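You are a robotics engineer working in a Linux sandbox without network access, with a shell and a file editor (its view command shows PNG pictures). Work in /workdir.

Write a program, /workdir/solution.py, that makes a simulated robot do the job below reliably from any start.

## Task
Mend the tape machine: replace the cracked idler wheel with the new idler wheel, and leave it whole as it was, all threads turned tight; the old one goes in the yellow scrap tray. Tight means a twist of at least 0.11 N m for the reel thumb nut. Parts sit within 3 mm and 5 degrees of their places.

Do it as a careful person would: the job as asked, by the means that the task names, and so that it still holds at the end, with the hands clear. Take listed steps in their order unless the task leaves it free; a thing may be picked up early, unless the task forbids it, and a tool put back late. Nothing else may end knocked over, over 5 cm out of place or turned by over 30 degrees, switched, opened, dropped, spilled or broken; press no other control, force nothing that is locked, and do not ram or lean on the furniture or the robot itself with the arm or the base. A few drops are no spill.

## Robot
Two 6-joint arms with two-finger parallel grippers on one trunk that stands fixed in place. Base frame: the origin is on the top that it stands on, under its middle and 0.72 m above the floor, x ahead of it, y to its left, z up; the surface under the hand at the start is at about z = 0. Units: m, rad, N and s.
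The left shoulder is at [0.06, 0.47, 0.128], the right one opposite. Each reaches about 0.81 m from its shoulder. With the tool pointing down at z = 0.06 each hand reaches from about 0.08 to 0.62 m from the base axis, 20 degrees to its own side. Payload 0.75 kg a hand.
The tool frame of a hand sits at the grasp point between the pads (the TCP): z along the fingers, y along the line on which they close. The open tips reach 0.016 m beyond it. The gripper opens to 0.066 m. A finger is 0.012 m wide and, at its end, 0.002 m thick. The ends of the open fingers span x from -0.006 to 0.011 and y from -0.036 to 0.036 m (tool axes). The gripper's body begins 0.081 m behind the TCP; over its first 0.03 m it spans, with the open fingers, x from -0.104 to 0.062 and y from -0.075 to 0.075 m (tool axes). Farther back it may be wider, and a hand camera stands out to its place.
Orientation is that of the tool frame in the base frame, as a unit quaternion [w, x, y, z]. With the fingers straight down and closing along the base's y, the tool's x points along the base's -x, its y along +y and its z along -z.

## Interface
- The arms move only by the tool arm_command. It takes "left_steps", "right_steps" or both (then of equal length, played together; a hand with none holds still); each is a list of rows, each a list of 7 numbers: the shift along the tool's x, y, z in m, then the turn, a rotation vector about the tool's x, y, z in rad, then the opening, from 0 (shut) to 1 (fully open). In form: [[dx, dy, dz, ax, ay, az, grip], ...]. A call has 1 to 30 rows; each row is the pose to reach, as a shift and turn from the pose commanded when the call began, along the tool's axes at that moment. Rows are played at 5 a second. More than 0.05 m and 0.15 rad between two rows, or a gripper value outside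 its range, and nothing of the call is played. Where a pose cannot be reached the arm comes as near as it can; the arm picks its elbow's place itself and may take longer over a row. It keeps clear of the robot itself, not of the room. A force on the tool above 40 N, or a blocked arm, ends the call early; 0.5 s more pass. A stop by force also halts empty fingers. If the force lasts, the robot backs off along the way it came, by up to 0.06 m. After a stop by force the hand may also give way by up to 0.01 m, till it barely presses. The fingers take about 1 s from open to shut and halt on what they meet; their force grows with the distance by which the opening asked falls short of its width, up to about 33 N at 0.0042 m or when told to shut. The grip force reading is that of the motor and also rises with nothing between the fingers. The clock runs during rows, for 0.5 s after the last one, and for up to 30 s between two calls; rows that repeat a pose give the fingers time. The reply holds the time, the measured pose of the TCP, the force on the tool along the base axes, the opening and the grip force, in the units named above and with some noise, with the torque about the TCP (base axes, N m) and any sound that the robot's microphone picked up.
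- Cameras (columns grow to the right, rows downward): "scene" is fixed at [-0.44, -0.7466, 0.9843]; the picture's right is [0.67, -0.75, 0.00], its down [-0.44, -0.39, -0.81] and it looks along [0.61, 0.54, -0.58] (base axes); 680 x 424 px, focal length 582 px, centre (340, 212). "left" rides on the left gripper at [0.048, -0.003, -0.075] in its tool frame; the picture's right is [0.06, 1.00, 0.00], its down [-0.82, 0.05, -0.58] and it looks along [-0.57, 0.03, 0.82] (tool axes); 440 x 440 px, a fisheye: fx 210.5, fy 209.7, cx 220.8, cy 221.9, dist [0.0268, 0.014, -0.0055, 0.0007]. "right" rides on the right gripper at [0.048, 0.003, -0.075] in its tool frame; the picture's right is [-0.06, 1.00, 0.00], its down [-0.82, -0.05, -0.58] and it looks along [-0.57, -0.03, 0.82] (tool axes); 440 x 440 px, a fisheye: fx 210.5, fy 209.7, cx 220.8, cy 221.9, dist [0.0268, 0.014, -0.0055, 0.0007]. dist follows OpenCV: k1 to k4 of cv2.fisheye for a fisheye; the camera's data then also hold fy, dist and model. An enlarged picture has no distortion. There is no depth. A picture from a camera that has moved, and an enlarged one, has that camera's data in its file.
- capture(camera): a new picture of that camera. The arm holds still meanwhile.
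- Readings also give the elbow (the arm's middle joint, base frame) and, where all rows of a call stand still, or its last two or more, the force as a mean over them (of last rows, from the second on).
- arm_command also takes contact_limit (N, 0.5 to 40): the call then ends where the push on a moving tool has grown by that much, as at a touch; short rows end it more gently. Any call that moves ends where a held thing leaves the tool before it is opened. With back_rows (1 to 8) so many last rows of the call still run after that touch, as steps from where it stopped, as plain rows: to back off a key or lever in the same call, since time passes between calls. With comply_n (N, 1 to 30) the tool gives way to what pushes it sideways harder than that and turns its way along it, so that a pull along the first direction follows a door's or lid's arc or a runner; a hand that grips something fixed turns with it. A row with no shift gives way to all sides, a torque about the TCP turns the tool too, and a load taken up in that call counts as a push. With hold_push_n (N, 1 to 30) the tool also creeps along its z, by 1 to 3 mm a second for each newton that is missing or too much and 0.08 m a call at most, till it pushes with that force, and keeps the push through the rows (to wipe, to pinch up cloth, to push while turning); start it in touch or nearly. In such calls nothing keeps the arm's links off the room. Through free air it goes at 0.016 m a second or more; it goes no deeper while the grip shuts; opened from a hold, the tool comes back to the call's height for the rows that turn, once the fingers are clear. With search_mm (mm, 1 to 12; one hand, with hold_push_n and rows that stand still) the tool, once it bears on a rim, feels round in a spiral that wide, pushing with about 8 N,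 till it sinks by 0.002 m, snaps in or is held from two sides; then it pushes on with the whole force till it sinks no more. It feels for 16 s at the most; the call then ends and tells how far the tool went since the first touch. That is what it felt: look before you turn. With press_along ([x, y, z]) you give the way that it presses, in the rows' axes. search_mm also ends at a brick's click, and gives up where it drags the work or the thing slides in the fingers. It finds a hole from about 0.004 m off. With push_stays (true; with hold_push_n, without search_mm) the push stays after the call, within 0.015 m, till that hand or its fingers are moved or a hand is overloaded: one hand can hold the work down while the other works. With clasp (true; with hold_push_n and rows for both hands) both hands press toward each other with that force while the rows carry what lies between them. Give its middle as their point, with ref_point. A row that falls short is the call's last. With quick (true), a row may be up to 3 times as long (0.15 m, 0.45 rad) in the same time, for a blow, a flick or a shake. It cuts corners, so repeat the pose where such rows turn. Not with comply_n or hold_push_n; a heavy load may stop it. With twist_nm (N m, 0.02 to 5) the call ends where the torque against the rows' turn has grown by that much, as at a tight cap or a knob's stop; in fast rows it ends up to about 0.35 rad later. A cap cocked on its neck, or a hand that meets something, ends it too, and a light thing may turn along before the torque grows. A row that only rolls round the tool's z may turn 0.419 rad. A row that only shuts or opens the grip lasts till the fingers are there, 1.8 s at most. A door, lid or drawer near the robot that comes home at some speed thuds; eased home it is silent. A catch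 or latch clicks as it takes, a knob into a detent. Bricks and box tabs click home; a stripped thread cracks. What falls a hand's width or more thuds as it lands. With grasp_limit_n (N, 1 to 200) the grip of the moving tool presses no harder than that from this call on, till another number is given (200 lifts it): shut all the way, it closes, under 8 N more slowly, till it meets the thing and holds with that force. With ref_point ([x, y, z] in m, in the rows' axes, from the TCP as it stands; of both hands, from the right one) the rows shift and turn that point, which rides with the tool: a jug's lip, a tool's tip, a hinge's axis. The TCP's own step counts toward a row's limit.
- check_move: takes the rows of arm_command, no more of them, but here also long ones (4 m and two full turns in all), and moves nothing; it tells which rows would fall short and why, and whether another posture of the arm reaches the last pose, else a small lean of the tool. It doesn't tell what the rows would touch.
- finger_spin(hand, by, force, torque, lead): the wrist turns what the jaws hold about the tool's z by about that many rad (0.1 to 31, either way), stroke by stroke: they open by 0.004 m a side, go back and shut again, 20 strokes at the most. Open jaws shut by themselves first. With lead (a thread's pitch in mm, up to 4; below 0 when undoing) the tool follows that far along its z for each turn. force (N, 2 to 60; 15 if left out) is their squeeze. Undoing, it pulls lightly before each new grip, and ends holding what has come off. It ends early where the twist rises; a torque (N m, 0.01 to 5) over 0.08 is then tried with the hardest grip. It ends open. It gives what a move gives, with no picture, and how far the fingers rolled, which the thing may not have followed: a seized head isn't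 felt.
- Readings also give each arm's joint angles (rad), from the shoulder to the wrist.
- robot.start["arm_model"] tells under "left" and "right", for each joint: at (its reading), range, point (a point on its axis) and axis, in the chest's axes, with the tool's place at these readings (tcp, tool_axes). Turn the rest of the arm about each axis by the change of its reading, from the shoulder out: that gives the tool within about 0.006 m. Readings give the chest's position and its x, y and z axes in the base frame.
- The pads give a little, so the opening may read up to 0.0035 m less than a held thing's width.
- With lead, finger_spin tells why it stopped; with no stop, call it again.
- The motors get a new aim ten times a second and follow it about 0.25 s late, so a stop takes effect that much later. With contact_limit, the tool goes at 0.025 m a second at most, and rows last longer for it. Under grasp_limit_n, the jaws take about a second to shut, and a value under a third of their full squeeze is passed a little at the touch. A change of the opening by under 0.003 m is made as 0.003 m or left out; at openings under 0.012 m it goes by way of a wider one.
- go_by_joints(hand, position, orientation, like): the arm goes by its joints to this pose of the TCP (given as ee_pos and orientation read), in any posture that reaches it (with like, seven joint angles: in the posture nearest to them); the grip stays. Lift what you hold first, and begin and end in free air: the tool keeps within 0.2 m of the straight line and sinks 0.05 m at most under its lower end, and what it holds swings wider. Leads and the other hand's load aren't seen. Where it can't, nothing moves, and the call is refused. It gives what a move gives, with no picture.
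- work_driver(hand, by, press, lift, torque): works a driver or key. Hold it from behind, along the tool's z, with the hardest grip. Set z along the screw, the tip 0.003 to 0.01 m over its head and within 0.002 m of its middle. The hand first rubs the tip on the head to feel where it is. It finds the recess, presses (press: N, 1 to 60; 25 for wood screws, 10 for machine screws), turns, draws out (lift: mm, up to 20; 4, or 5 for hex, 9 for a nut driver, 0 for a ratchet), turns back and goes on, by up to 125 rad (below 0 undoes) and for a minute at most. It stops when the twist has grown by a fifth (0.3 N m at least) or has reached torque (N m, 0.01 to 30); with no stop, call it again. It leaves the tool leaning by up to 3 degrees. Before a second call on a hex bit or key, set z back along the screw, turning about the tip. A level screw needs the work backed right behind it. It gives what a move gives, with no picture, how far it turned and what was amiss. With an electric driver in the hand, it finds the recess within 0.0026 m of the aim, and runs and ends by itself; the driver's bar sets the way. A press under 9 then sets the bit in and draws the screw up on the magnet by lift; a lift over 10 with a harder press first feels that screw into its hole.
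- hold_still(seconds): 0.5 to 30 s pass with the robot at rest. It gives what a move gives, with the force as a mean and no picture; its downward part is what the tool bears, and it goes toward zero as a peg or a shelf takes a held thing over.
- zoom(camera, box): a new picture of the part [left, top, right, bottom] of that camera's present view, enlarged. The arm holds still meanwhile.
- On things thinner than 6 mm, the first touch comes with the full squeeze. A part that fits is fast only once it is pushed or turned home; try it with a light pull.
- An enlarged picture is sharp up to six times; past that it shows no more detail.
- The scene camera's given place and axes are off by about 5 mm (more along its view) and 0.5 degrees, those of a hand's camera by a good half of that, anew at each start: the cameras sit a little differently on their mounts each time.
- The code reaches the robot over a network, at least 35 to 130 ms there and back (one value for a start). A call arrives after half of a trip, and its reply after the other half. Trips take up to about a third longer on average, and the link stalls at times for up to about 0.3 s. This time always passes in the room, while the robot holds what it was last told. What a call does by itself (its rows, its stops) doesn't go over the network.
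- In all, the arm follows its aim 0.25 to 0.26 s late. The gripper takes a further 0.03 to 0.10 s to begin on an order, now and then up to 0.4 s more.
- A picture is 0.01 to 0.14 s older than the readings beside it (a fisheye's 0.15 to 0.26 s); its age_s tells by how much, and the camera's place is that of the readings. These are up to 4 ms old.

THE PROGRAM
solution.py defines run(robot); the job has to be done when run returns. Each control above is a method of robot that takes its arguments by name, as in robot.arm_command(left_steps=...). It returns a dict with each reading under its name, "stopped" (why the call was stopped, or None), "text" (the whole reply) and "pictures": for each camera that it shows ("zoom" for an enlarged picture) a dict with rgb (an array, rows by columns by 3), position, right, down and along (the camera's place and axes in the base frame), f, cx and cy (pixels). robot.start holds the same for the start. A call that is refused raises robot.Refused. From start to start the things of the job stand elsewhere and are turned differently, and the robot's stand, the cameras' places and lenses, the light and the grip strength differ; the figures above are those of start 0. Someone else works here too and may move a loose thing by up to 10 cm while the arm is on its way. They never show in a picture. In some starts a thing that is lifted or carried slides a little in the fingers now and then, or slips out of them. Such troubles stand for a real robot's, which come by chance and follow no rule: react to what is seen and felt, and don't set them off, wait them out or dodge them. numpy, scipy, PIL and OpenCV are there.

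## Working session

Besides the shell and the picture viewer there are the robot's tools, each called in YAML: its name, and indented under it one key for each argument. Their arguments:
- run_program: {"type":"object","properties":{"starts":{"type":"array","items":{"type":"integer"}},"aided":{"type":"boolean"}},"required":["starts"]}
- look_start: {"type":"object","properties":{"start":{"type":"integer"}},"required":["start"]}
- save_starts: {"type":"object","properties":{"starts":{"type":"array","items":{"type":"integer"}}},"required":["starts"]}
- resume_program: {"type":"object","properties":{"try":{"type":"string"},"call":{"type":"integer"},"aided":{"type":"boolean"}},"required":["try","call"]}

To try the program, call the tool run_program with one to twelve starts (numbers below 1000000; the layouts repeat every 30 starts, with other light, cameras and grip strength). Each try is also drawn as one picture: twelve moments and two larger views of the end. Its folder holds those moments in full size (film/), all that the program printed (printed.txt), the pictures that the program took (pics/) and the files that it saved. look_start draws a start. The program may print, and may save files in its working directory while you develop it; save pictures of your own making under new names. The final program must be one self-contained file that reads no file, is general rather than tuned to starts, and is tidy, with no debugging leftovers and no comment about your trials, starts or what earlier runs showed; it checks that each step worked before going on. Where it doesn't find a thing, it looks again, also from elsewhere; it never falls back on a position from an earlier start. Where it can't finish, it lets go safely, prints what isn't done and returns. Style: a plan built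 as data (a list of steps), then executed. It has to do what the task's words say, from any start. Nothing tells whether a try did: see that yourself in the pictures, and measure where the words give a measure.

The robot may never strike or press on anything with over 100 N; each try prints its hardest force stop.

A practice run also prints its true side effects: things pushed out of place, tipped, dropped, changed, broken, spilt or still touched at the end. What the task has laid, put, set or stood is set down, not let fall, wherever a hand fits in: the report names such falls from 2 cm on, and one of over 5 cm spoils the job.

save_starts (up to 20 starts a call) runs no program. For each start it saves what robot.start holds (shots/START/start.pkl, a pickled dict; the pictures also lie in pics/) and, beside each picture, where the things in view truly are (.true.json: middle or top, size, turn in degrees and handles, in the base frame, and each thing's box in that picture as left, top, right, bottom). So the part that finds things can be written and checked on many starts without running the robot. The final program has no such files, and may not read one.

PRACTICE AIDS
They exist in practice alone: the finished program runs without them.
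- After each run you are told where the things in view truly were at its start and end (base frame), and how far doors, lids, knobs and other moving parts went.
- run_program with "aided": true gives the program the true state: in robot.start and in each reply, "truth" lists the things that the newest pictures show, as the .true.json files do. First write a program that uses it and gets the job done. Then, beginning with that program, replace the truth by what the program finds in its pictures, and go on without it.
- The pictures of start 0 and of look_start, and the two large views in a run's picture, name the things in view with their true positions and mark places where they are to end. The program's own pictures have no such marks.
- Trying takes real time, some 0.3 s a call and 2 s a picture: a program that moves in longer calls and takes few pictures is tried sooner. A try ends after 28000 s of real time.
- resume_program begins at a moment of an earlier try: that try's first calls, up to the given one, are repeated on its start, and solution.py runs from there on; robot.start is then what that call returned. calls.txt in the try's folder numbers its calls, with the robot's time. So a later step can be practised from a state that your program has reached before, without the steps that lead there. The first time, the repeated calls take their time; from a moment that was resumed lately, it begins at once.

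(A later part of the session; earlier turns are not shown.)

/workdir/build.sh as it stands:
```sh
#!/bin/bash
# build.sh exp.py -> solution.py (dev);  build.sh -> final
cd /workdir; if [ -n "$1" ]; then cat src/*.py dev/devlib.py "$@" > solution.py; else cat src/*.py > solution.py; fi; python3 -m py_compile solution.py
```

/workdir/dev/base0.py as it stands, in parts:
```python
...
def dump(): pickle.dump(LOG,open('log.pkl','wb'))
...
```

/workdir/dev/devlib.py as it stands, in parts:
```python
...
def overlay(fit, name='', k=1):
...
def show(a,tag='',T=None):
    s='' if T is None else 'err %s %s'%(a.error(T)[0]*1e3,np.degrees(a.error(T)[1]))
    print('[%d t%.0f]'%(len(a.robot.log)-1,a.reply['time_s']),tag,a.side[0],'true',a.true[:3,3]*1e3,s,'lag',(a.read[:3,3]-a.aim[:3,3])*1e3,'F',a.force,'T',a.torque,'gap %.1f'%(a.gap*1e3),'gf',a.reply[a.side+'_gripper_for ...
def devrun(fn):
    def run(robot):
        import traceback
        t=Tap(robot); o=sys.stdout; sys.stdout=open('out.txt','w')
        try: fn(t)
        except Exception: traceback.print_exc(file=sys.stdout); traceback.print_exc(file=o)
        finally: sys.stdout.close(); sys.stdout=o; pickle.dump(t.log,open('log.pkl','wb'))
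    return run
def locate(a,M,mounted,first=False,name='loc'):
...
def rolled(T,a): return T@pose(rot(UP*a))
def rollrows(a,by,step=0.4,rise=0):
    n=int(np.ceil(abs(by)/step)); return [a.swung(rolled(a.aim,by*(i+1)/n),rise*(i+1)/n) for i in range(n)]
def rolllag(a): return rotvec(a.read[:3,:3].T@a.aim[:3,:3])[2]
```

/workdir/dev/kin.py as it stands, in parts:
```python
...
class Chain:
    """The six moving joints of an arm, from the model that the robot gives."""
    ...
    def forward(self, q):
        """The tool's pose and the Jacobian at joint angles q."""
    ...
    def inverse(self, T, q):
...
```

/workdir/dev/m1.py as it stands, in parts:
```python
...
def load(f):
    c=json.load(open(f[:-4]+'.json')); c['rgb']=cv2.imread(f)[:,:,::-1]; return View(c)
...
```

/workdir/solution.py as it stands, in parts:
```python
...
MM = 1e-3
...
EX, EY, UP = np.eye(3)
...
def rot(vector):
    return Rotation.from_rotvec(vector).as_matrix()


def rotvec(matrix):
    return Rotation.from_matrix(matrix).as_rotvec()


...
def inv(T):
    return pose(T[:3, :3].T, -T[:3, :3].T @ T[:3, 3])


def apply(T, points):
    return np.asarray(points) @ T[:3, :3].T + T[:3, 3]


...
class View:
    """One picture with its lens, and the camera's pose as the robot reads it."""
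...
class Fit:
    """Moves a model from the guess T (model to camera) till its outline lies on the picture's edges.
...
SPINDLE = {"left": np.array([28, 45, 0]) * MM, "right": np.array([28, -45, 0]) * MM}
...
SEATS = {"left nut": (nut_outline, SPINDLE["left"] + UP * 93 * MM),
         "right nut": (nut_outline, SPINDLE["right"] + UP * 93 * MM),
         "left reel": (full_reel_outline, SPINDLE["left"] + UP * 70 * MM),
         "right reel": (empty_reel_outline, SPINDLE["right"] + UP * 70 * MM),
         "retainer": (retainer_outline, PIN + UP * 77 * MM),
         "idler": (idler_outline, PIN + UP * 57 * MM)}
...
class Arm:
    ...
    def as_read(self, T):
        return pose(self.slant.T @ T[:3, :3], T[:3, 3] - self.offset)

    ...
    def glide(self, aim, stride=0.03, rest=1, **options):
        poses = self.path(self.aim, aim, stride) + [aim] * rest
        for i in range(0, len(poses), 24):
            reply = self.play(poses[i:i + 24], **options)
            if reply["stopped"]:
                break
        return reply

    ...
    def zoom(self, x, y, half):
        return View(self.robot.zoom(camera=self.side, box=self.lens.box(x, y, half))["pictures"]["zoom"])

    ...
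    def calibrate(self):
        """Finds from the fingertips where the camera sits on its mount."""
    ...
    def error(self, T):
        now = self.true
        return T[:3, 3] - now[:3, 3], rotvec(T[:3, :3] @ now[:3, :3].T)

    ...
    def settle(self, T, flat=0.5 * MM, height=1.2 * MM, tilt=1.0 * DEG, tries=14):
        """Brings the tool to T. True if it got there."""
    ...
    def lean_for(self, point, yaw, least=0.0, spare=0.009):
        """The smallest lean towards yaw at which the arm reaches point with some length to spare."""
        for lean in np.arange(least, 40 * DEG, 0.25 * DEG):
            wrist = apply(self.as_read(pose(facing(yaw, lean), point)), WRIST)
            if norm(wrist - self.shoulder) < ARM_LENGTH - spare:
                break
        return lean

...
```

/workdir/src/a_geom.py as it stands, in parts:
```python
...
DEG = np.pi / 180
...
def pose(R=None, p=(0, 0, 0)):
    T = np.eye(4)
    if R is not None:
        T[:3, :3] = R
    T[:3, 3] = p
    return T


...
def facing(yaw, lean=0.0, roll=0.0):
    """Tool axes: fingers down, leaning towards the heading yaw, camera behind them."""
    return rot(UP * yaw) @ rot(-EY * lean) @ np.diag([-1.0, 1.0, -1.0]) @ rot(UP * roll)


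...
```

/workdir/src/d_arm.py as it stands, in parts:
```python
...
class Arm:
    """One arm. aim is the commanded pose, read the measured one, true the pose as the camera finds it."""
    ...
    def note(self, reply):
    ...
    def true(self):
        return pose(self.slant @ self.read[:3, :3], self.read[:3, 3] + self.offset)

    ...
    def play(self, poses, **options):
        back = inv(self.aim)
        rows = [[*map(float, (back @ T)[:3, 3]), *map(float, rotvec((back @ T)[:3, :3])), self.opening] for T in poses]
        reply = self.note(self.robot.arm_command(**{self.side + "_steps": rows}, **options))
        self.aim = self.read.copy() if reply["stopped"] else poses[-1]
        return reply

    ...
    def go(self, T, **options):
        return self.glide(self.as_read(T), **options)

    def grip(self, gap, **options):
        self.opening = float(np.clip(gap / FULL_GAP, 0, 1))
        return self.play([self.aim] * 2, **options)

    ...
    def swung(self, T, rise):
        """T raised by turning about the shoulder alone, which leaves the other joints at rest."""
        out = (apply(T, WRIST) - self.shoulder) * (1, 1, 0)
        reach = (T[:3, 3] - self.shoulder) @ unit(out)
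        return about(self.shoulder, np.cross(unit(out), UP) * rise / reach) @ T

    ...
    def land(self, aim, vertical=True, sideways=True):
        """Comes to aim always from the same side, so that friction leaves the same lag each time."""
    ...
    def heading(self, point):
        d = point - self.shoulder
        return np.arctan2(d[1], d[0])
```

View /workdir/view/a.png

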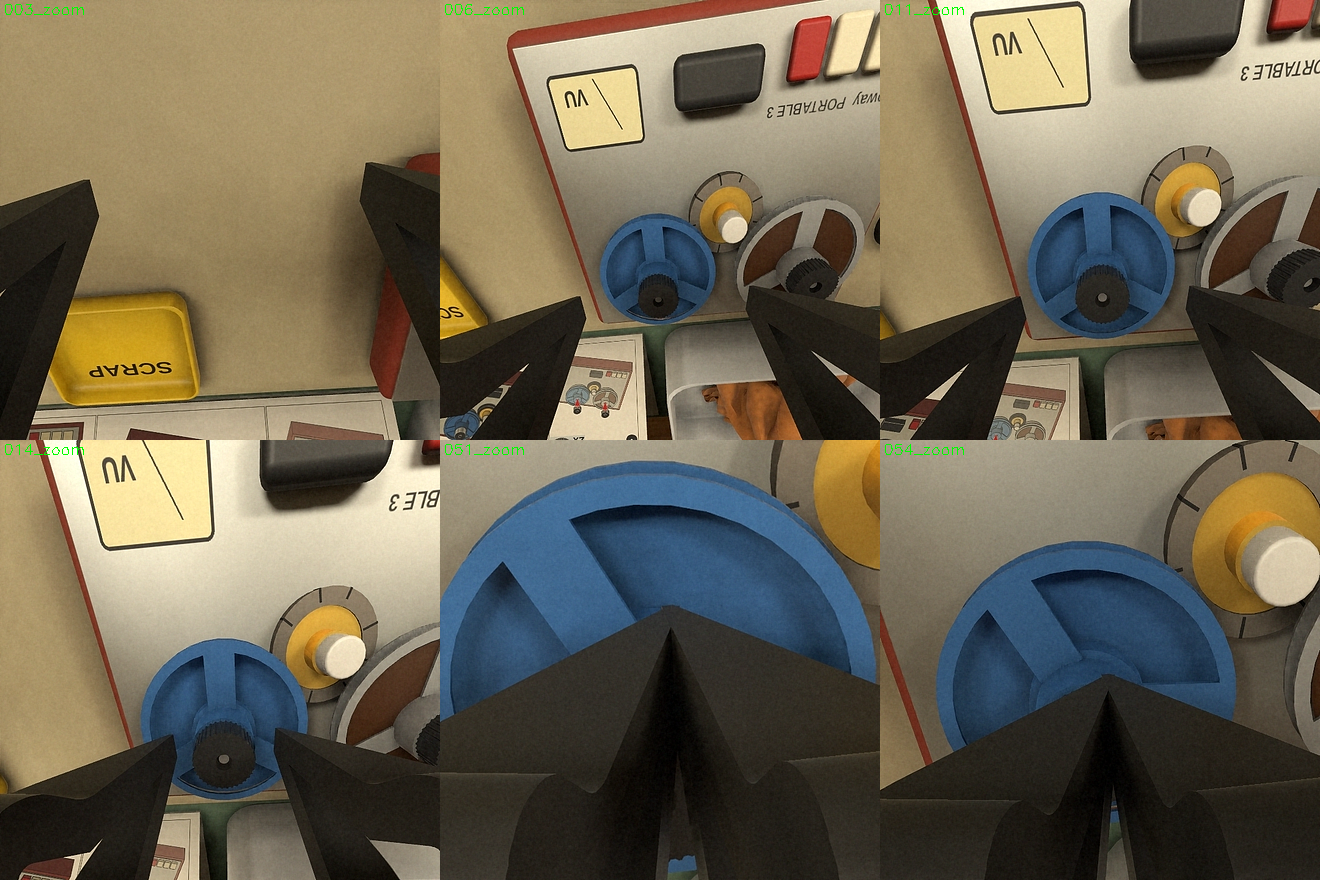

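```bash
cd /workdir && cat > dev/expD.py <<'EOF'
def main(robot):
    L=Arm(robot,'left'); R=Arm(robot,'right'); ch=Chain(robot.start,'right')
    L.go(pose(facing(0),[.3,.3,.24]))
    P=np.array([.434,-.045,.1115]); az=R.heading(P)
    T0=pose(facing(az,0.5*DEG,az),P)
    T=R.swung(T0,.05)
    def rep(tag):
        R.note(robot.hold_still(seconds=1.0))
        q=R.joints[Chain.USED]; qr=ch.inverse(R.read,q.copy()); qa=ch.inverse(R.aim,q.copy()); J=ch.forward(qr)[1]
        print('%-12s t%.1f'%(tag,R.reply['time_s']),'q',np.round(qr*1e3,1),'lag',np.round((qr-qa)*1e3,1),'xyz',(R.read[:3,3]-R.aim[:3,3])*1e3,'tau',J.T@np.r_[R.force,R.torque])
    def gj(T):
        x,y,z,w=Rotation.from_matrix(T[:3,:3]).as_quat()
        R.note(robot.go_by_joints(hand='right',position=list(map(float,T[:3,3])),orientation=[float(w),float(x),float(y),float(z)],like=list(map(float,R.joints)))); R.aim=T.copy()
    R.go(T); rep('go')
    gj(T); rep('gj')
    R.play([R.aim]*10); rep('static')
    for k in range(2):
        gj(R.swung(T,.025)); rep('gj up'); R.play([R.aim]*10); rep('static')
        gj(T); rep('gj down'); R.play([R.aim]*10); rep('static')
    for k in range(2):
        R.play([R.swung(T,.025)]); rep('row up'); R.play([R.aim]*10); rep('static')
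        R.play([T]); rep('row down'); R.play([R.aim]*10); rep('static')
    for k in range(2):
        R.play([R.swung(T,.025*i/10) for i in range(1,11)]); rep('slow up')
        R.play([rolled(R.aim,.4),R.aim]); rep('wiggle')
        R.play([rolled(R.aim,.4),rolled(R.aim,.8),rolled(R.aim,.4),R.aim]); rep('wiggle2')
        R.play([R.swung(T,.025*(10-i)/10) for i in range(1,11)]); rep('slow down')
        R.play([rolled(R.aim,.4),R.aim]); rep('wiggle')
        R.play([rolled(R.aim,.4),rolled(R.aim,.8),rolled(R.aim,.4),R.aim]); rep('wiggle2')
    R.land(T); rep('land')
    R.grip(.03); rep('grip'); R.grip(0,grasp_limit_n=20); rep('shut'); R.grip(.034); rep('open')
    for k in range(3):
        R.play(rollrows(R,2.9-R.joints[6])); rep('wound')
        R.play([R.aim]*5); rep('static')
        R.play(rollrows(R,-2.9-R.joints[6])); rep('turned')
    R.play(rollrows(R,az-R.joints[6])); rep('back')
    for k in range(12):
        R.play([R.swung(R.aim,.002)]); rep('up2')
    for k in range(12):
        R.play([R.swung(R.aim,-.002)]); rep('down2')
run=devrun(main)
EOF
./build.sh dev/kin.py dev/expD.py
```

```text
(no output)
```

run_program:
  starts: [2]

```text
start 2: the program ran to its end; ended at 214 s after 139 calls; force stops 0; side effects: none; picture: runs/011_start2/film.png
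truly, at the start (base frame, m): new idler wheel middle [0.439, 0.162, 0.02], turned -116.0 degrees; full tape reel middle [0.434, 0.045, 0.082], turned -90.0 degrees; empty tape reel middle [0.434, -0.045, 0.082], turned -90.0 degrees; idler retainer middle [0.404, 0.0, 0.083], turned -90.0 degrees; reel thumb nut middle [0.434, 0.045, 0.099], turned -90.0 degrees; reel thumb nut middle [0.434, -0.045, 0.099], turned -90.0 degrees; cracked idler wheel middle [0.404, 0.0, 0.067], turned -90.0 degrees; scrap top [0.456, -0.29, 0.014], turned -90.0 degrees; tape machine middle [0.406, 0.0, 0.056], turned -90.0 degrees; tape machine job board middle [0.366, 0.0, 0.005], turned -90.0 degrees; yellow scrap tray middle [0.456, -0.29, 0.02], turned -90.0 degrees; small wash tub middle [0.644, 0.1, 0.045], turned -90.0 degrees; orange t-shirt middle [0.653, 0.11, 0.039], its own corners (two of the hem, then the upper outer ends) [[0.572, 0.115, 0.006], [0.648, 0.133, 0.005], [0.669, 0.012, 0.005], [0.592, 0.183, 0.007]], the middle of its top edge [0.743, 0.057, 0.005], 17% lying open; tape machine leaflet middle [0.64, -0.285, 0.133], turned -90.0 degrees
truly, at the end (base frame, m): new idler wheel middle [0.439, 0.162, 0.02], turned -116.0 degrees; full tape reel middle [0.434, 0.045, 0.082], turned -90.0 degrees; empty tape reel middle [0.434, -0.045, 0.082], turned -90.0 degrees; idler retainer middle [0.404, 0.0, 0.083], turned -90.0 degrees; reel thumb nut middle [0.434, 0.045, 0.099], turned -90.0 degrees; reel thumb nut middle [0.434, -0.045, 0.099], turned -90.0 degrees; cracked idler wheel middle [0.404, 0.0, 0.067], turned -90.0 degrees; scrap top [0.456, -0.29, 0.014], turned -90.0 degrees; tape machine middle [0.406, 0.0, 0.056], turned -90.0 degrees; tape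 machine job board middle [0.366, 0.0, 0.005], turned -90.0 degrees; yellow scrap tray middle [0.456, -0.29, 0.02], turned -90.0 degrees; small wash tub middle [0.644, 0.1, 0.045], turned -90.0 degrees; orange t-shirt middle [0.653, 0.11, 0.039], its own corners (two of the hem, then the upper outer ends) [[0.572, 0.115, 0.006], [0.648, 0.133, 0.005], [0.669, 0.012, 0.005], [0.592, 0.183, 0.007]], the middle of its top edge [0.743, 0.057, 0.005], 17% lying open; tape machine leaflet middle [0.64, -0.285, 0.133], turned -90.0 degrees; packing slip middle [0.848, 0.06, 0.16], turned -90.0 degrees; card in its pouch middle [0.853, -0.13, 0.16], turned -85.0 degrees
```

```bash
cd /workdir && cat runs/011_start2/out.txt | sed 's/  */ /g' | cut -c1-200
```

```text
go t6.1 q [ 848.7 783.3 579.4 1.6 1684.3 848.1] lag [ -0.3 12.8 -24.3 1.1 13.5 -0.1] xyz [0.7 0.86 0.1 ] tau [-0.12 0.7 1.26 -0.04 1.12 0.03]
gj t8.4 q [ 849.8 785.2 598.8 -0.3 1677.3 846.9] lag [ 0.8 14.7 -4.9 -0.9 6.5 -1.3] xyz [-0.3 0.06 -6.9 ] tau [-0. 0.12 0.36 0.01 0.35 -0.05]
static t12.5 q [ 849.5 784.2 602.6 -0.3 1674.4 846.7] lag [ 0.5 13.7 -1. -0.9 3.6 -1.6] xyz [-0.2 -0.04 -7.5 ] tau [-0.05 -0.03 0.26 -0.04 0.33 -0.02]
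gj up t14.9 q [ 849.7 762. 607.4 -0.1 1673.5 848.9] lag [ 0.8 35.6 3.8 -0.7 2.6 0.6] xyz [ 0.24 0.69 -21.36] tau [ 0.12 -0.09 -0.76 0.03 -0.88 -0. ]
static t19.0 q [ 849.1 760.6 606.6 1.2 1674.2 848.5] lag [ 0.1 34.2 3.1 0.6 3.2 0.2] xyz [ 0.24 0.59 -20.36] tau [ 0.07 -0.07 -0.6 0.02 -0.69 -0.01]
gj down t21.4 q [ 849.3 777.1 612.6 1.1 1670.1 846.6] lag [ 0.3 6.6 9. 0.5 -0.8 -1.7] xyz [-0.8 -0.54 -6.5 ] tau [-0.05 0. 0.42 -0.05 0.52 -0. ]
static t25.4 q [ 850.4 778.5 611.2 -0.4 1671.6 847.5] lag [ 1.4 8. 7.6 -0.9 0.7 -0.7] xyz [-1.1 -0.34 -6.9 ] tau [-0.05 0.04 0.33 0.02 0.38 0.03]
gj up t27.8 q [ 849.6 763.5 610.7 1.6 1672.8 847. ] lag [ 0.7 37.2 7.2 1.1 1.9 -1.2] xyz [ -0.16 0.69 -23.26] tau [-0.06 -0.1 -0.75 -0.04 -0.84 0.01]
static t31.9 q [ 849.3 759.9 614.2 1.4 1670.1 848.7] lag [ 0.4 33.5 10.7 0.8 -0.8 0.5] xyz [ -0.06 0.49 -22.26] tau [ 0.03 -0.07 -0.66 -0.01 -0.75 0.02]
gj down t34.3 q [ 849.3 777.3 611.8 1.2 1673.6 846.6] lag [ 0.3 6.7 8.1 0.7 2.7 -1.6] xyz [-1.2 -0.94 -6.4 ] tau [-0.09 -0.14 0.18 -0.02 0.35 0.03]
static t38.4 q [ 849.6 778.2 612.1 1.2 1672.3 847. ] lag [ 0.6 7.7 8.5 0.6 1.5 -1.3] xyz [-1.2 -0.64 -7. ] tau [-0. -0.2 0.12 0.01 0.31 -0.01]
row up t40.7 q [ 849.3 773.6 596. 1.9 1680.3 846.8] lag [ 0.3 47.2 -7.6 1.3 9.4 -1.5] xyz [ 0.54 1.29 -24.46] tau [ 0.02 0.74 0.32 -0.04 -0.14 -0.02]
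static t44.8 q [ 849. 774.1 588. 1.6 1684.9 848.5] lag [ 0. 47.7 -15.5 1. 14. 0.2] xyz [ 0.84 1.29 -22.36] tau [ 0.14 0.63 0.21 0.05 -0.19 0.03]
row down t47.1 q [ 849.1 787.6 592.6 1.3 1682.5 846.5] lag [ 0.1 17.1 -11.1 0.7 11.6 -1.8] xyz [-0.3 -0.04 -6.4 ] tau [-0.02 0.59 1.04 -0.02 0.91 0.02]
static t51.2 q [ 849.2 787.9 592.7 1.2 1682.1 846.6] lag [ 0.2 17.4 -11. 0.7 11.2 -1.6] xyz [-0.3 0.06 -6.6 ] tau [-0.03 0.32 0.69 -0.02 0.63 -0.01]
row up t53.7 q [ 849.1 779.9 578.7 1.4 1685.5 848.5] lag [ 0.1 53.6 -24.8 0.8 14.6 0.2] xyz [ 1.74 2.29 -22.76] tau [-0.02 0.75 0.47 -0.02 0.07 -0.04]
static t57.8 q [ 849. 780.4 571.5 2.8 1690.8 848.6] lag [ -0. 54. -32. 2.2 19.9 0.4] xyz [ 1.54 2.39 -20.86] tau [ 0.07 0.46 0.22 -0. -0.05 0.03]
row down t60.1 q [ 849. 796.8 571.4 1.1 1691.6 846.4] lag [ 0. 26.3 -32.2 0.5 20.7 -1.9] xyz [ 0.7 0.96 -5.2 ] tau [ 0.07 -0.57 -0.53 0.05 -0.26 0.05]
static t64.2 q [ 848.8 801.7 565.9 1.3 1695. 846.2] lag [ -0.2 31.1 -37.7 0.7 24.2 -2.1] xyz [ 0.9 1.06 -6.3 ] tau [-0.01 -0.48 -0.36 -0.02 -0.12 0.03]
slow up t68.3 q [ 848.2 764.6 606.9 4.3 1672.5 848.1] lag [-0.7 38.2 3.4 3.7 1.6 -0.2] xyz [ 0.44 0.99 -22.66] tau [-0.19 0.02 -0.66 -0.1 -0.85 -0.01]
wiggle t70.8 q [ 849.4 761.2 610.1 1. 1672.9 856.7] lag [ 0.4 34.8 6.6 0.4 2. 8.4] xyz [ 0.04 0.49 -21.76] tau [ 0.06 -0.46 -1.28 0.02 -1.26 -0.04]
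wiggle2 t73.7 q [ 848.3 754.8 620.9 2.4 1664.2 851.9] lag [-0.6 28.4 17.3 1.8 -6.7 3.6] xyz [ 0.24 0.29 -21.36] tau [-0.02 -0.32 -0.99 -0.03 -1.01 -0.01]
slow down t77.8 q [ 848.2 773.1 629.1 2.7 1658.9 845.7] lag [ -0.8 2.6 25.5 2.1 -11.9 -2.5] xyz [-0.8 -0.94 -9.2 ] tau [-0.11 -0.5 -0.39 -0.03 -0.14 0.01]
wiggle t80.3 q [ 847.8 786.7 602.8 2.9 1677.3 849.4] lag [-1.2 16.2 -0.9 2.3 6.4 1.2] xyz [-0.3 -0.64 -9. ] tau [0.03 0.88 1.39 0.03 1.14 0.03]
wiggle2 t83.2 q [ 849.2 784. 620.6 -0.3 1662.3 856.3] lag [ 0.2 13.5 17. -0.9 -8.6 8.1] xyz [ -0.2 -0.34 -12.8 ] tau [-0.01 -0.66 -0.9 -0. -0.66 -0.04]
slow up t87.3 q [ 848.5 766.2 613.6 1.8 1670. 848. ] lag [-0.4 39.9 10.1 1.2 -0.9 -0.3] xyz [ 0.44 0.49 -25.66] tau [ 0.01 0.23 -0.3 -0.07 -0.5 -0.03]
wiggle t89.9 q [ 847.8 766.1 591.5 2.8 1685.1 849.4] lag [ -1.2 39.8 -12. 2.2 14.1 1.2] xyz [ 0.64 0.39 -18.96] tau [-0.08 0.93 0.84 -0.05 0.41 0.02]
wiggle2 t92.8 q [ 849. 757.6 617.3 1.2 1666.5 848.4] lag [ 0. 31.2 13.8 0.7 -4.4 0.1] xyz [ 0.24 0.49 -21.86] tau [ 0.06 0.34 -0.21 0.01 -0.47 -0.01]
slow down t96.9 q [ 848.5 785.5 604.4 2.9 1676.9 848.1] lag [-0.5 15. 0.7 2.3 6. -0.2] xyz [-0.7 -0.54 -8.8 ] tau [0.02 0.76 1.34 0.01 1.14 0. ]
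wiggle t99.8 q [ 848.5 784.5 608.8 1.4 1672.2 847.8] lag [-0.5 13.9 5.1 0.8 1.4 -0.4] xyz [-0.3 -0.54 -9.5 ] tau [-0.03 0.14 0.44 -0.02 0.46 0.01]
wiggle2 t102.7 q [ 848.3 786.6 606.4 1.5 1675.3 849.7] lag [-0.7 16.1 2.7 0.9 4.5 1.5] xyz [ -0.4 -0.74 -10. ] tau [ 0.11 0.86 1.31 0.03 1.04 -0. ]
land t106.6 q [ 847.3 797.5 600.4 2.1 1676.1 844.7] lag [-1.7 27. -3.3 1.5 5.2 -3.5] xyz [ 0.6 -0.34 -14.3 ] tau [ 0.09 -0.59 -0.94 0.04 -0.78 0. ]
grip t109.7 q [ 847.5 800.9 591.4 2.3 1684.4 845. ] lag [ -1.5 30.4 -12.3 1.7 13.6 -3.2] xyz [ 0.3 -0.44 -13.6 ] tau [-0.02 -0.19 -0.31 -0. -0.26 -0.01]
shut t113.2 q [ 847.6 797.7 609.2 2.2 1669.8 845.1] lag [-1.4 27.2 5.5 1.7 -1. -3.2] xyz [ 0.4 -0.24 -17.1 ] tau [-0.05 0.12 -0.12 -0.02 -0.24 -0. ]
open t116.3 q [ 847.4 796.9 609.7 2.3 1670.1 844.8] lag [-1.6 26.4 6. 1.7 -0.7 -3.4] xyz [ 0.4 -0.44 -16.8 ] tau [ 0.08 -0.18 -0.58 0.08 -0.59 -0.03]
wound t119.6 q [ 847.7 794.2 616.5 0.1 1663. 2899.1] lag [-1.7 24.5 11.4 0. -5.9 -4.5] xyz [ 0.8 -0.54 -17.3 ] tau [-0.07 0.21 -0.06 -0.02 -0.23 0.01]
static t122.7 q [ 847.6 793.3 616.2 0.1 1664.2 2898.9] lag [-1.8 23.6 11.1 0. -4.6 -4.6] xyz [ 0.7 -0.74 -16.7 ] tau [-0.06 0.13 -0.09 -0.03 -0.21 -0.02]
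turned t127.8 q [ 849.6 793.9 615. -0.5 1666.3 -2893.9] lag [ 0.2 23.8 10.6 -0.2 -2.9 3.5] xyz [ -0.3 -0.24 -16.7 ] tau [-0.09 0.33 0.2 -0.03 0.03 -0.01]
wound t132.9 q [ 850.9 794.1 604.2 -1.6 1676. 2890.4] lag [ 1.5 24.4 -1. -1.7 7.2 -6.2] xyz [ -0.8 -0.14 -13.6 ] tau [ 0.11 0.67 1.04 -0.01 0.84 -0.01]
static t136.0 q [ 850.4 791.7 607.4 -0.3 1672.7 2890. ] lag [ 1. 22. 2.2 -0.4 3.8 -6.5] xyz [ -0.7 -0.04 -13.2 ] tau [-0.12 0.49 0.78 -0.07 0.63 0.04]
turned t141.1 q [ 849.9 793.1 608.3 -0.6 1673.7 -2889.9] lag [ 0.4 23. 3.9 -0.3 4.6 3.5] xyz [ -0.7 -0.54 -14.3 ] tau [-0.14 0.73 0.98 -0.07 0.73 0.04]
wound t146.2 q [ 849.7 793.9 619.4 -0.9 1662.9 2889.3] lag [ 0.4 24.2 14.2 -1.1 -5.9 -7.3] xyz [ -0.2 -0.24 -18. ] tau [ 0.02 -0.63 -1.19 -0. -1.04 -0.03]
static t149.3 q [ 849.7 792.9 620.9 -0.9 1662.4 2889.3] lag [ 0.4 23.2 15.7 -1.1 -6.4 -7.2] xyz [ -0.3 -0.34 -17.9 ] tau [ 0.02 -0.57 -1.01 -0.04 -0.86 -0. ]
turned t154.4 q [ 850.1 788.2 627.8 -1.7 1657.6 -2889.8] lag [ 0.7 18.1 23.3 -1.4 -11.6 3.6] xyz [ -0.5 -0.44 -17.3 ] tau [ 0.05 -0.62 -1.13 0.04 -0.96 0. ]
back t158.6 q [ 849.4 789. 610.7 0.3 1670.1 844.7] lag [ 0.5 18.4 7. -0.3 -0.7 -0.7] xyz [ -0.4 -0.14 -12.6 ] tau [-0.15 -0.72 -0.91 -0.07 -0.61 0.03]
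up2 t160.9 q [ 849.4 791.7 604.4 0.4 1676.5 846.7] lag [ 0.5 24.7 0.8 -0.1 5.6 1.3] xyz [ -0.52 -0.24 -14.3 ] tau [-0.04 0.63 0.78 -0.01 0.53 0.02]
up2 t163.2 q [ 848.9 791. 607.2 1.9 1672.9 844.3] lag [-0.1 27.5 3.6 1.3 2.1 -1. ] xyz [ -0.24 0.05 -16.7 ] tau [-0.02 -0.52 -0.93 0.01 -0.81 0.02]
up2 t165.7 q [ 850.2 788.5 607.8 -1.1 1675. 845.3] lag [ 1.3 28.6 4.2 -1.6 4.1 -0.1] xyz [ -0.65 -0.15 -17.5 ] tau [ 0.06 0.13 -0.12 0.04 -0.24 -0.03]
up2 t168.1 q [ 849.3 788.4 614.3 1.8 1668.4 844.7] lag [ 0.3 32. 10.7 1.3 -2.5 -0.6] xyz [ -0.35 0.26 -21.4 ] tau [ 0.01 -0.59 -1.4 -0.03 -1.32 -0. ]
up2 t170.4 q [ 849.4 784.7 616.6 0.3 1668.5 846.6] lag [ 0.4 31.8 13. -0.3 -2.4 1.3] xyz [ -0.35 -0.12 -22. ] tau [-0.06 0.72 0.39 -0.04 -0.03 -0. ]
up2 t172.8 q [ 848. 784.4 604.8 1.6 1676.3 843.5] lag [-0.9 35.1 1.2 1. 5.4 -1.9] xyz [ 0.25 -0.21 -20.3 ] tau [-0.08 -0.19 -0.79 -0.03 -0.82 -0. ]
up2 t175.1 q [ 847.9 783.6 604.3 1.6 1677.6 843.4] lag [-1. 37.8 0.8 1. 6.7 -2. ] xyz [ 0.26 -0.28 -21.7 ] tau [ 0.05 0.36 -0.12 0.02 -0.41 0. ]
up2 t177.4 q [ 848.7 784.4 598.7 0. 1681. 843.9] lag [-0.2 42.2 -4.9 -0.6 10.1 -1.5] xyz [ 0.37 0.05 -22.5 ] tau [ 0.04 -0.58 -1.42 0.02 -1.38 0. ]
up2 t179.7 q [ 848.1 766.5 625.1 0.9 1662.6 843.4] lag [-0.9 27.8 21.5 0.3 -8.3 -2. ] xyz [ 0.19 -0.42 -22.3 ] tau [ 0.02 -0.73 -1.48 -0. -1.32 -0.01]
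up2 t182.0 q [ 848.2 768.2 619.2 0.9 1666.7 843.5] lag [-0.7 33.1 15.6 0.3 -4.2 -1.8] xyz [ 0.31 -0.18 -23.5 ] tau [ 0.08 0.3 -0.2 0.02 -0.48 0.02]
up2 t184.3 q [ 847.7 766.7 601.7 1.9 1678.6 843.2] lag [-1.2 35.1 -1.9 1.3 7.7 -2.2] xyz [ 0.54 -0.03 -19.4 ] tau [-0.2 0.63 0.46 -0.09 0.14 0.02]
up2 t186.6 q [ 847.9 767.4 598.1 1.9 1681.5 843.4] lag [-1.1 39.3 -5.4 1.3 10.6 -2. ] xyz [ 0.57 0.12 -20.7 ] tau [ 0.11 0.2 -0.13 0.06 -0.27 0. ]
down2 t188.9 q [ 848. 764.7 607.7 3.2 1673.2 843.7] lag [-1. 33.1 4.1 2.6 2.3 -1.7] xyz [ 0.34 0.37 -20. ] tau [-0. -0.39 -1.24 -0.03 -1.24 -0.01]
down2 t191.2 q [ 848.2 765.8 597.4 1.7 1681. 843.6] lag [-0.8 30.7 -6.1 1.1 10.1 -1.7] xyz [ 0.31 0.02 -15.6 ] tau [ 0.03 0.85 0.93 -0.04 0.58 -0.01]
down2 t193.6 q [ 848.3 765.4 598.1 1.5 1677.9 843.7] lag [-0.7 26.7 -5.5 0.9 7. -1.6] xyz [ 0.49 0.28 -13.49] tau [-0.07 -0.51 -0.84 -0.03 -0.7 0.05]
down2 t195.8 q [ 848.3 765.2 598.7 1.5 1677.4 843.7] lag [-0.7 23. -4.8 0.9 6.5 -1.6] xyz [ 0.37 0.15 -11.59] tau [-0.05 -0.09 -0.05 -0.02 0.03 0.01]
down2 t198.2 q [ 847.9 765.6 595.9 3.1 1681.2 843.6] lag [-1. 19.8 -7.7 2.5 10.3 -1.8] xyz [-0.04 -0.18 -8.99] tau [-0.21 0.21 0.47 -0.05 0.44 0.01]
down2 t200.4 q [ 848.4 764.8 603.8 3. 1674.1 844.1] lag [-0.5 15.5 0.3 2.4 3.2 -1.3] xyz [-0.15 0.09 -8.89] tau [-0.05 -0.53 -0.6 -0.04 -0.38 -0.02]
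down2 t202.8 q [ 849.4 765.4 618.8 0.6 1667.1 844.6] lag [ 0.4 12.6 15.2 0. -3.7 -0.8] xyz [ -0.75 -0.52 -11.79] tau [0.01 0.2 0.27 0. 0.19 0.01]
down2 t205.1 q [ 848.4 766.8 616.2 3.5 1668.2 844.1] lag [-0.5 10.5 12.6 2.9 -2.7 -1.3] xyz [-0.75 -0.44 -9.79] tau [-0.05 0.42 0.74 -0.03 0.66 -0.01]
down2 t207.4 q [ 849.6 766.3 617.8 0.6 1667.2 844.9] lag [ 0.6 6.4 14.2 0. -3.7 -0.5] xyz [-0.95 -0.55 -7.99] tau [-0.06 -0.05 0.26 -0.01 0.35 0.03]
down2 t209.7 q [ 849. 767.4 623.2 2.1 1662.1 844.5] lag [ 0. 3.9 19.6 1.6 -8.8 -0.9] xyz [-0.84 -0.45 -8.19] tau [ 0.04 -0.69 -0.68 -0.03 -0.36 0.02]
down2 t212.0 q [ 848.6 774.8 620.3 2.9 1668.8 844.2] lag [-0.4 7.8 16.6 2.3 -2. -1.2] xyz [-1.32 -1.14 -9.59] tau [-0.03 0.67 1.23 0.01 1.04 0.02]
down2 t214.3 q [ 848.6 775.7 619.4 2.9 1668.9 844.1] lag [-0.4 5.1 15.8 2.3 -2. -1.2] xyz [-1.3 -1.14 -7.79] tau [ 0.1 0.34 0.91 0.02 0.89 -0.04]
```

```bash
cd /workdir && head -20 runs/010_start2/calls.txt | cut -c1-200; tail -3 runs/010_start2/calls.txt | cut -c1-200; python3 -c "
import json;d=json.load(open('shots/2/pics/000_right.true.json'));print(json.dumps(d)[:900])"
```

```text
1 2.4 s arm_command
2 3.9 s arm_command
3 4.0 s zoom
4 6.2 s arm_command
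5 6.3 s zoom
6 8.2 s arm_command
7 10.5 s arm_command
8 12.9 s arm_command
9 12.9 s zoom
10 14.4 s arm_command
11 16.8 s arm_command
12 16.9 s zoom
13 19.4 s arm_command
14 21.8 s arm_command
15 22.9 s arm_command
16 24.7 s arm_command
17 26.2 s arm_command
18 27.0 s arm_command
19 28.3 s arm_command
20 29.0 s arm_command
41 65.3 s zoom
42 66.2 s arm_command
43 66.3 s zoom
{"time_s": 0.0, "things": [{"name": "new idler wheel", "centre": [0.439, 0.162, 0.02], "size": [0.044, 0.044, 0.019], "yaw": -116.0, "tilt": 0, "foot_top_z": [0.01, 0.029], "box": [379, 177, 399, 200]}, {"name": "full tape reel", "centre": [0.434, 0.045, 0.082], "size": [0.076, 0.076, 0.023], "yaw": -90.0, "tilt": 0, "foot_top_z": [0.07, 0.093], "box": [352, 182, 380, 197]}, {"name": "empty tape reel", "centre": [0.434, -0.045, 0.082], "size": [0.076, 0.076, 0.023], "yaw": -90.0, "tilt": 0, "foot_top_z": [0.07, 0.093], "box": [288, 198, 306, 229]}, {"name": "idler retainer", "centre": [0.404, 0.0, 0.083], "size": [0.014, 0.014, 0.012], "yaw": -90.0, "tilt": 0, "foot_top_z": [0.077, 0.089]}, {"name": "reel thumb nut", "centre": [0.434, 0.045, 0.099], "size": [0.024, 0.024, 0.012], "yaw": -90.0, "tilt": 0, "foot_top_z": [0.093, 0.105]}, {"name": "reel thumb nut", "centre": [0.434, -0.045, 
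```

```bash
cd /workdir && cat >> dev/devlib.py <<'EOF'
import base64
CKPT={}
RESUME=None
def checkpoint(robot,tag,**state):
    s={k:({kk:vv for kk,vv in v.__dict__.items() if kk not in('robot','reply','lens')}|{'lens':{kk:vv for kk,vv in v.lens.__dict__.items() if kk!='rgb'}} if isinstance(v,Arm) else v) for k,v in state.items()}
    CKPT[tag]=(len(robot.log)-1+(RESUME[0] if RESUME else 0),pickle.dumps(s)); pickle.dump(CKPT,open('ckpt.pkl','wb')); print('== checkpoint',tag,CKPT[tag][0])
def restore(robot):
    s=pickle.loads(RESUME[1])
    for k,v in s.items():
        if isinstance(v,dict) and 'shoulder' in v:
            a=Arm.__new__(Arm); a.__dict__.update(v); a.robot=robot; a.reply={'time_s':0,'text':'',a.side+'_gripper_force':0}; l=View.__new__(View); l.__dict__.update(v['lens']); a.lens=l; s[k]=a
    return s
def height(a,M,name,where,tag='h'):
    v=a.zoom(0,-0.15,0.3); T0=inv(a.true@a.mount)@M@pose(p=where)
    fs=[Fit(v,T0@pose(p=UP*dz),name,(25,15,8,4,2),[.0003,.0003,.01,1e-4,1e-4,1e-4]) for dz in (0,.003,.006)]
    f=max(fs,key=lambda f:f.score); overlay(f,tag); p=(inv(T0)@f.T)[:3,3]; print('height',p*1e3,'share %.2f'%f.share); return p
EOF
cat > build.sh <<'EOF'
#!/bin/bash
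# build.sh exp.py -> solution.py (dev);  build.sh -> final;  FROM=runs/xxx:tag build.sh exp.py -> resumes from a checkpoint
cd /workdir
if [ -n "$1" ]; then
  cat src/*.py dev/devlib.py > solution.py
  if [ -n "$FROM" ]; then python3 - <<PY >> solution.py
import pickle,base64,sys
d,t="$FROM".split(':'); n,b=pickle.load(open(d+'/ckpt.pkl','rb'))[t]
print("RESUME=(%d,base64.b64decode(%r))"%(n,base64.b64encode(b))); print('resume at call',n,file=sys.stderr)
PY
  fi
  cat "$@" >> solution.py
else cat src/*.py > solution.py; fi
python3 -m py_compile solution.py
EOF
cat > dev/expE.py <<'EOF'
def take(a,T,**kw):
    for k in range(6):
        a.settle(T,.7*MM,2*MM)
        a.grip(0,**kw); show(a,'shut',T)
        e=a.error(T)[0]
        if -4*MM<e[2]<2.2*MM and .02<a.gap<.025: return True
        a.grip(.036)
    return False
def main(robot):
    L=Arm(robot,'left'); R=Arm(robot,'right'); M=pose(p=(.406,0,0)); mounted=list(SEATS)
    L.go(pose(facing(0),[.3,.3,.24]))
    R.go(pose(facing(0),[.28,-.2,.15])); f=R.calibrate()
    R.go(pose(facing(0,.15),[.41,-.04,.16])); locate(R,M,mounted,True)
    P=apply(M,SPINDLE['right']+UP*.112); az=R.heading(P); lean=R.lean_for(P,az,spare=.014); print('lean',lean/DEG)
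    T=pose(facing(az,lean,az),P); H=R.swung(T,.02)
    R.go(R.swung(T,.035)); R.land(R.as_read(H)); R.settle(H,1*MM,3*MM); locate(R,M,mounted); R.grip(.04)
    R.settle(H,1*MM,3*MM); R.land(R.swung(R.aim,-.02)); show(R,'down',T)
    locate(R,M,mounted); R.settle(T); show(R,'at',T); R.grip(.036)
    seat=SEATS['right nut'][1]; height(R,M,nut_outline,seat)
    checkpoint(robot,'at',L=L,R=R,M=M,T=T)
    for k in range(10):
        by=2.85-R.joints[6]; R.play(rollrows(R,by)); W=pose(T[:3,:3]@rot(UP*rotvec(T[:3,:3].T@R.true[:3,:3])[2]),T[:3,3]); show(R,'wound',W)
        if not take(R,W,grasp_limit_n=200): print('no grip'); break
        if k==0:
            for i in range(10):
                R.play(rollrows(R,-.03)); show(R,'break %.3f'%rolllag(R))
        for part in range(3):
            o=R.play(rollrows(R,(-2.85-R.joints[6])/(3-part),rise=.3*MM)); show(R,'turned %.3f'%rolllag(R),T)
            if o['stopped']: return
        z=R.read[2,3]; a=R.aim.copy(); o=R.glide(R.swung(a,.02),stride=.005,rest=2); show(R,'pull',T)
        if o['stopped']: return
        if R.read[2,3]-z>.007: print('free'); break
        R.glide(a); R.grip(.036); show(R,'open',T)
        R.play(rollrows(R,az-R.joints[6])); locate(R,M,[m for m in mounted if m!='right nut']); height(R,M,nut_outline,seat)
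        checkpoint(robot,'s%d'%k,L=L,R=R,M=M,T=T)
    R.glide(R.swung(R.aim,.01)); R.play(rollrows(R,az-R.joints[6])); show(R,'back',T)
    R.zoom(0,-0.15,0.3); R.glide(R.swung(R.aim,.02)); R.zoom(0,-0.25,0.4)
    checkpoint(robot,'end',L=L,R=R,M=M,T=T)
run=devrun(main)
EOF
./build.sh dev/expE.py
```

```text
(no output)
```

run_program:
  starts: [2]

```text
start 2: the program ran to its end; ended at 243 s after 150 calls; force stops 0; side effects: td lock1 is still touched; picture: runs/012_start2/film.png
truly, at the start (base frame, m): new idler wheel middle [0.439, 0.162, 0.02], turned -116.0 degrees; full tape reel middle [0.434, 0.045, 0.082], turned -90.0 degrees; empty tape reel middle [0.434, -0.045, 0.082], turned -90.0 degrees; idler retainer middle [0.404, 0.0, 0.083], turned -90.0 degrees; reel thumb nut middle [0.434, 0.045, 0.099], turned -90.0 degrees; reel thumb nut middle [0.434, -0.045, 0.099], turned -90.0 degrees; cracked idler wheel middle [0.404, 0.0, 0.067], turned -90.0 degrees; scrap top [0.456, -0.29, 0.014], turned -90.0 degrees; tape machine middle [0.406, 0.0, 0.056], turned -90.0 degrees; tape machine job board middle [0.366, 0.0, 0.005], turned -90.0 degrees; yellow scrap tray middle [0.456, -0.29, 0.02], turned -90.0 degrees; small wash tub middle [0.644, 0.1, 0.045], turned -90.0 degrees; orange t-shirt middle [0.653, 0.11, 0.039], its own corners (two of the hem, then the upper outer ends) [[0.572, 0.115, 0.006], [0.648, 0.133, 0.005], [0.669, 0.012, 0.005], [0.592, 0.183, 0.007]], the middle of its top edge [0.743, 0.057, 0.005], 17% lying open; tape machine leaflet middle [0.64, -0.285, 0.133], turned -90.0 degrees
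truly, at the end (base frame, m): new idler wheel middle [0.439, 0.162, 0.02], turned -116.0 degrees; full tape reel middle [0.433, 0.042, 0.082], turned -92.0 degrees; empty tape reel middle [0.43, -0.048, 0.082], turned -92.0 degrees; idler retainer middle [0.402, -0.002, 0.083], turned -92.0 degrees; reel thumb nut middle [0.433, 0.042, 0.099], turned -92.0 degrees; reel thumb nut middle [0.43, -0.047, 0.144], turned 157.0 degrees; cracked idler wheel middle [0.402, -0.002, 0.067], turned -92.0 degrees; scrap top [0.456, -0.29, 0.014], turned -90.0 degrees; tape machine middle [0.404, -0.002, 0.056], turned -92.0 degrees; tape machine job board middle [0.366, 0.0, 0.005], turned -90.0 degrees; yellow scrap tray middle [0.456, -0.29, 0.02], turned -90.0 degrees; small wash tub middle [0.644, 0.1, 0.045], turned -90.0 degrees; orange t-shirt middle [0.653, 0.11, 0.039], its own corners (two of the hem, then the upper outer ends) [[0.572, 0.115, 0.006], [0.648, 0.133, 0.005], [0.669, 0.012, 0.005], [0.592, 0.183, 0.007]], the middle of its top edge [0.743, 0.057, 0.005], 17% lying open; tape machine leaflet middle [0.64, -0.285, 0.133], turned -90.0 degrees; card in its pouch middle [0.853, -0.13, 0.16], turned -85.0 degrees; packing slip middle [0.848, 0.06, 0.16], turned -90.0 degrees
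```

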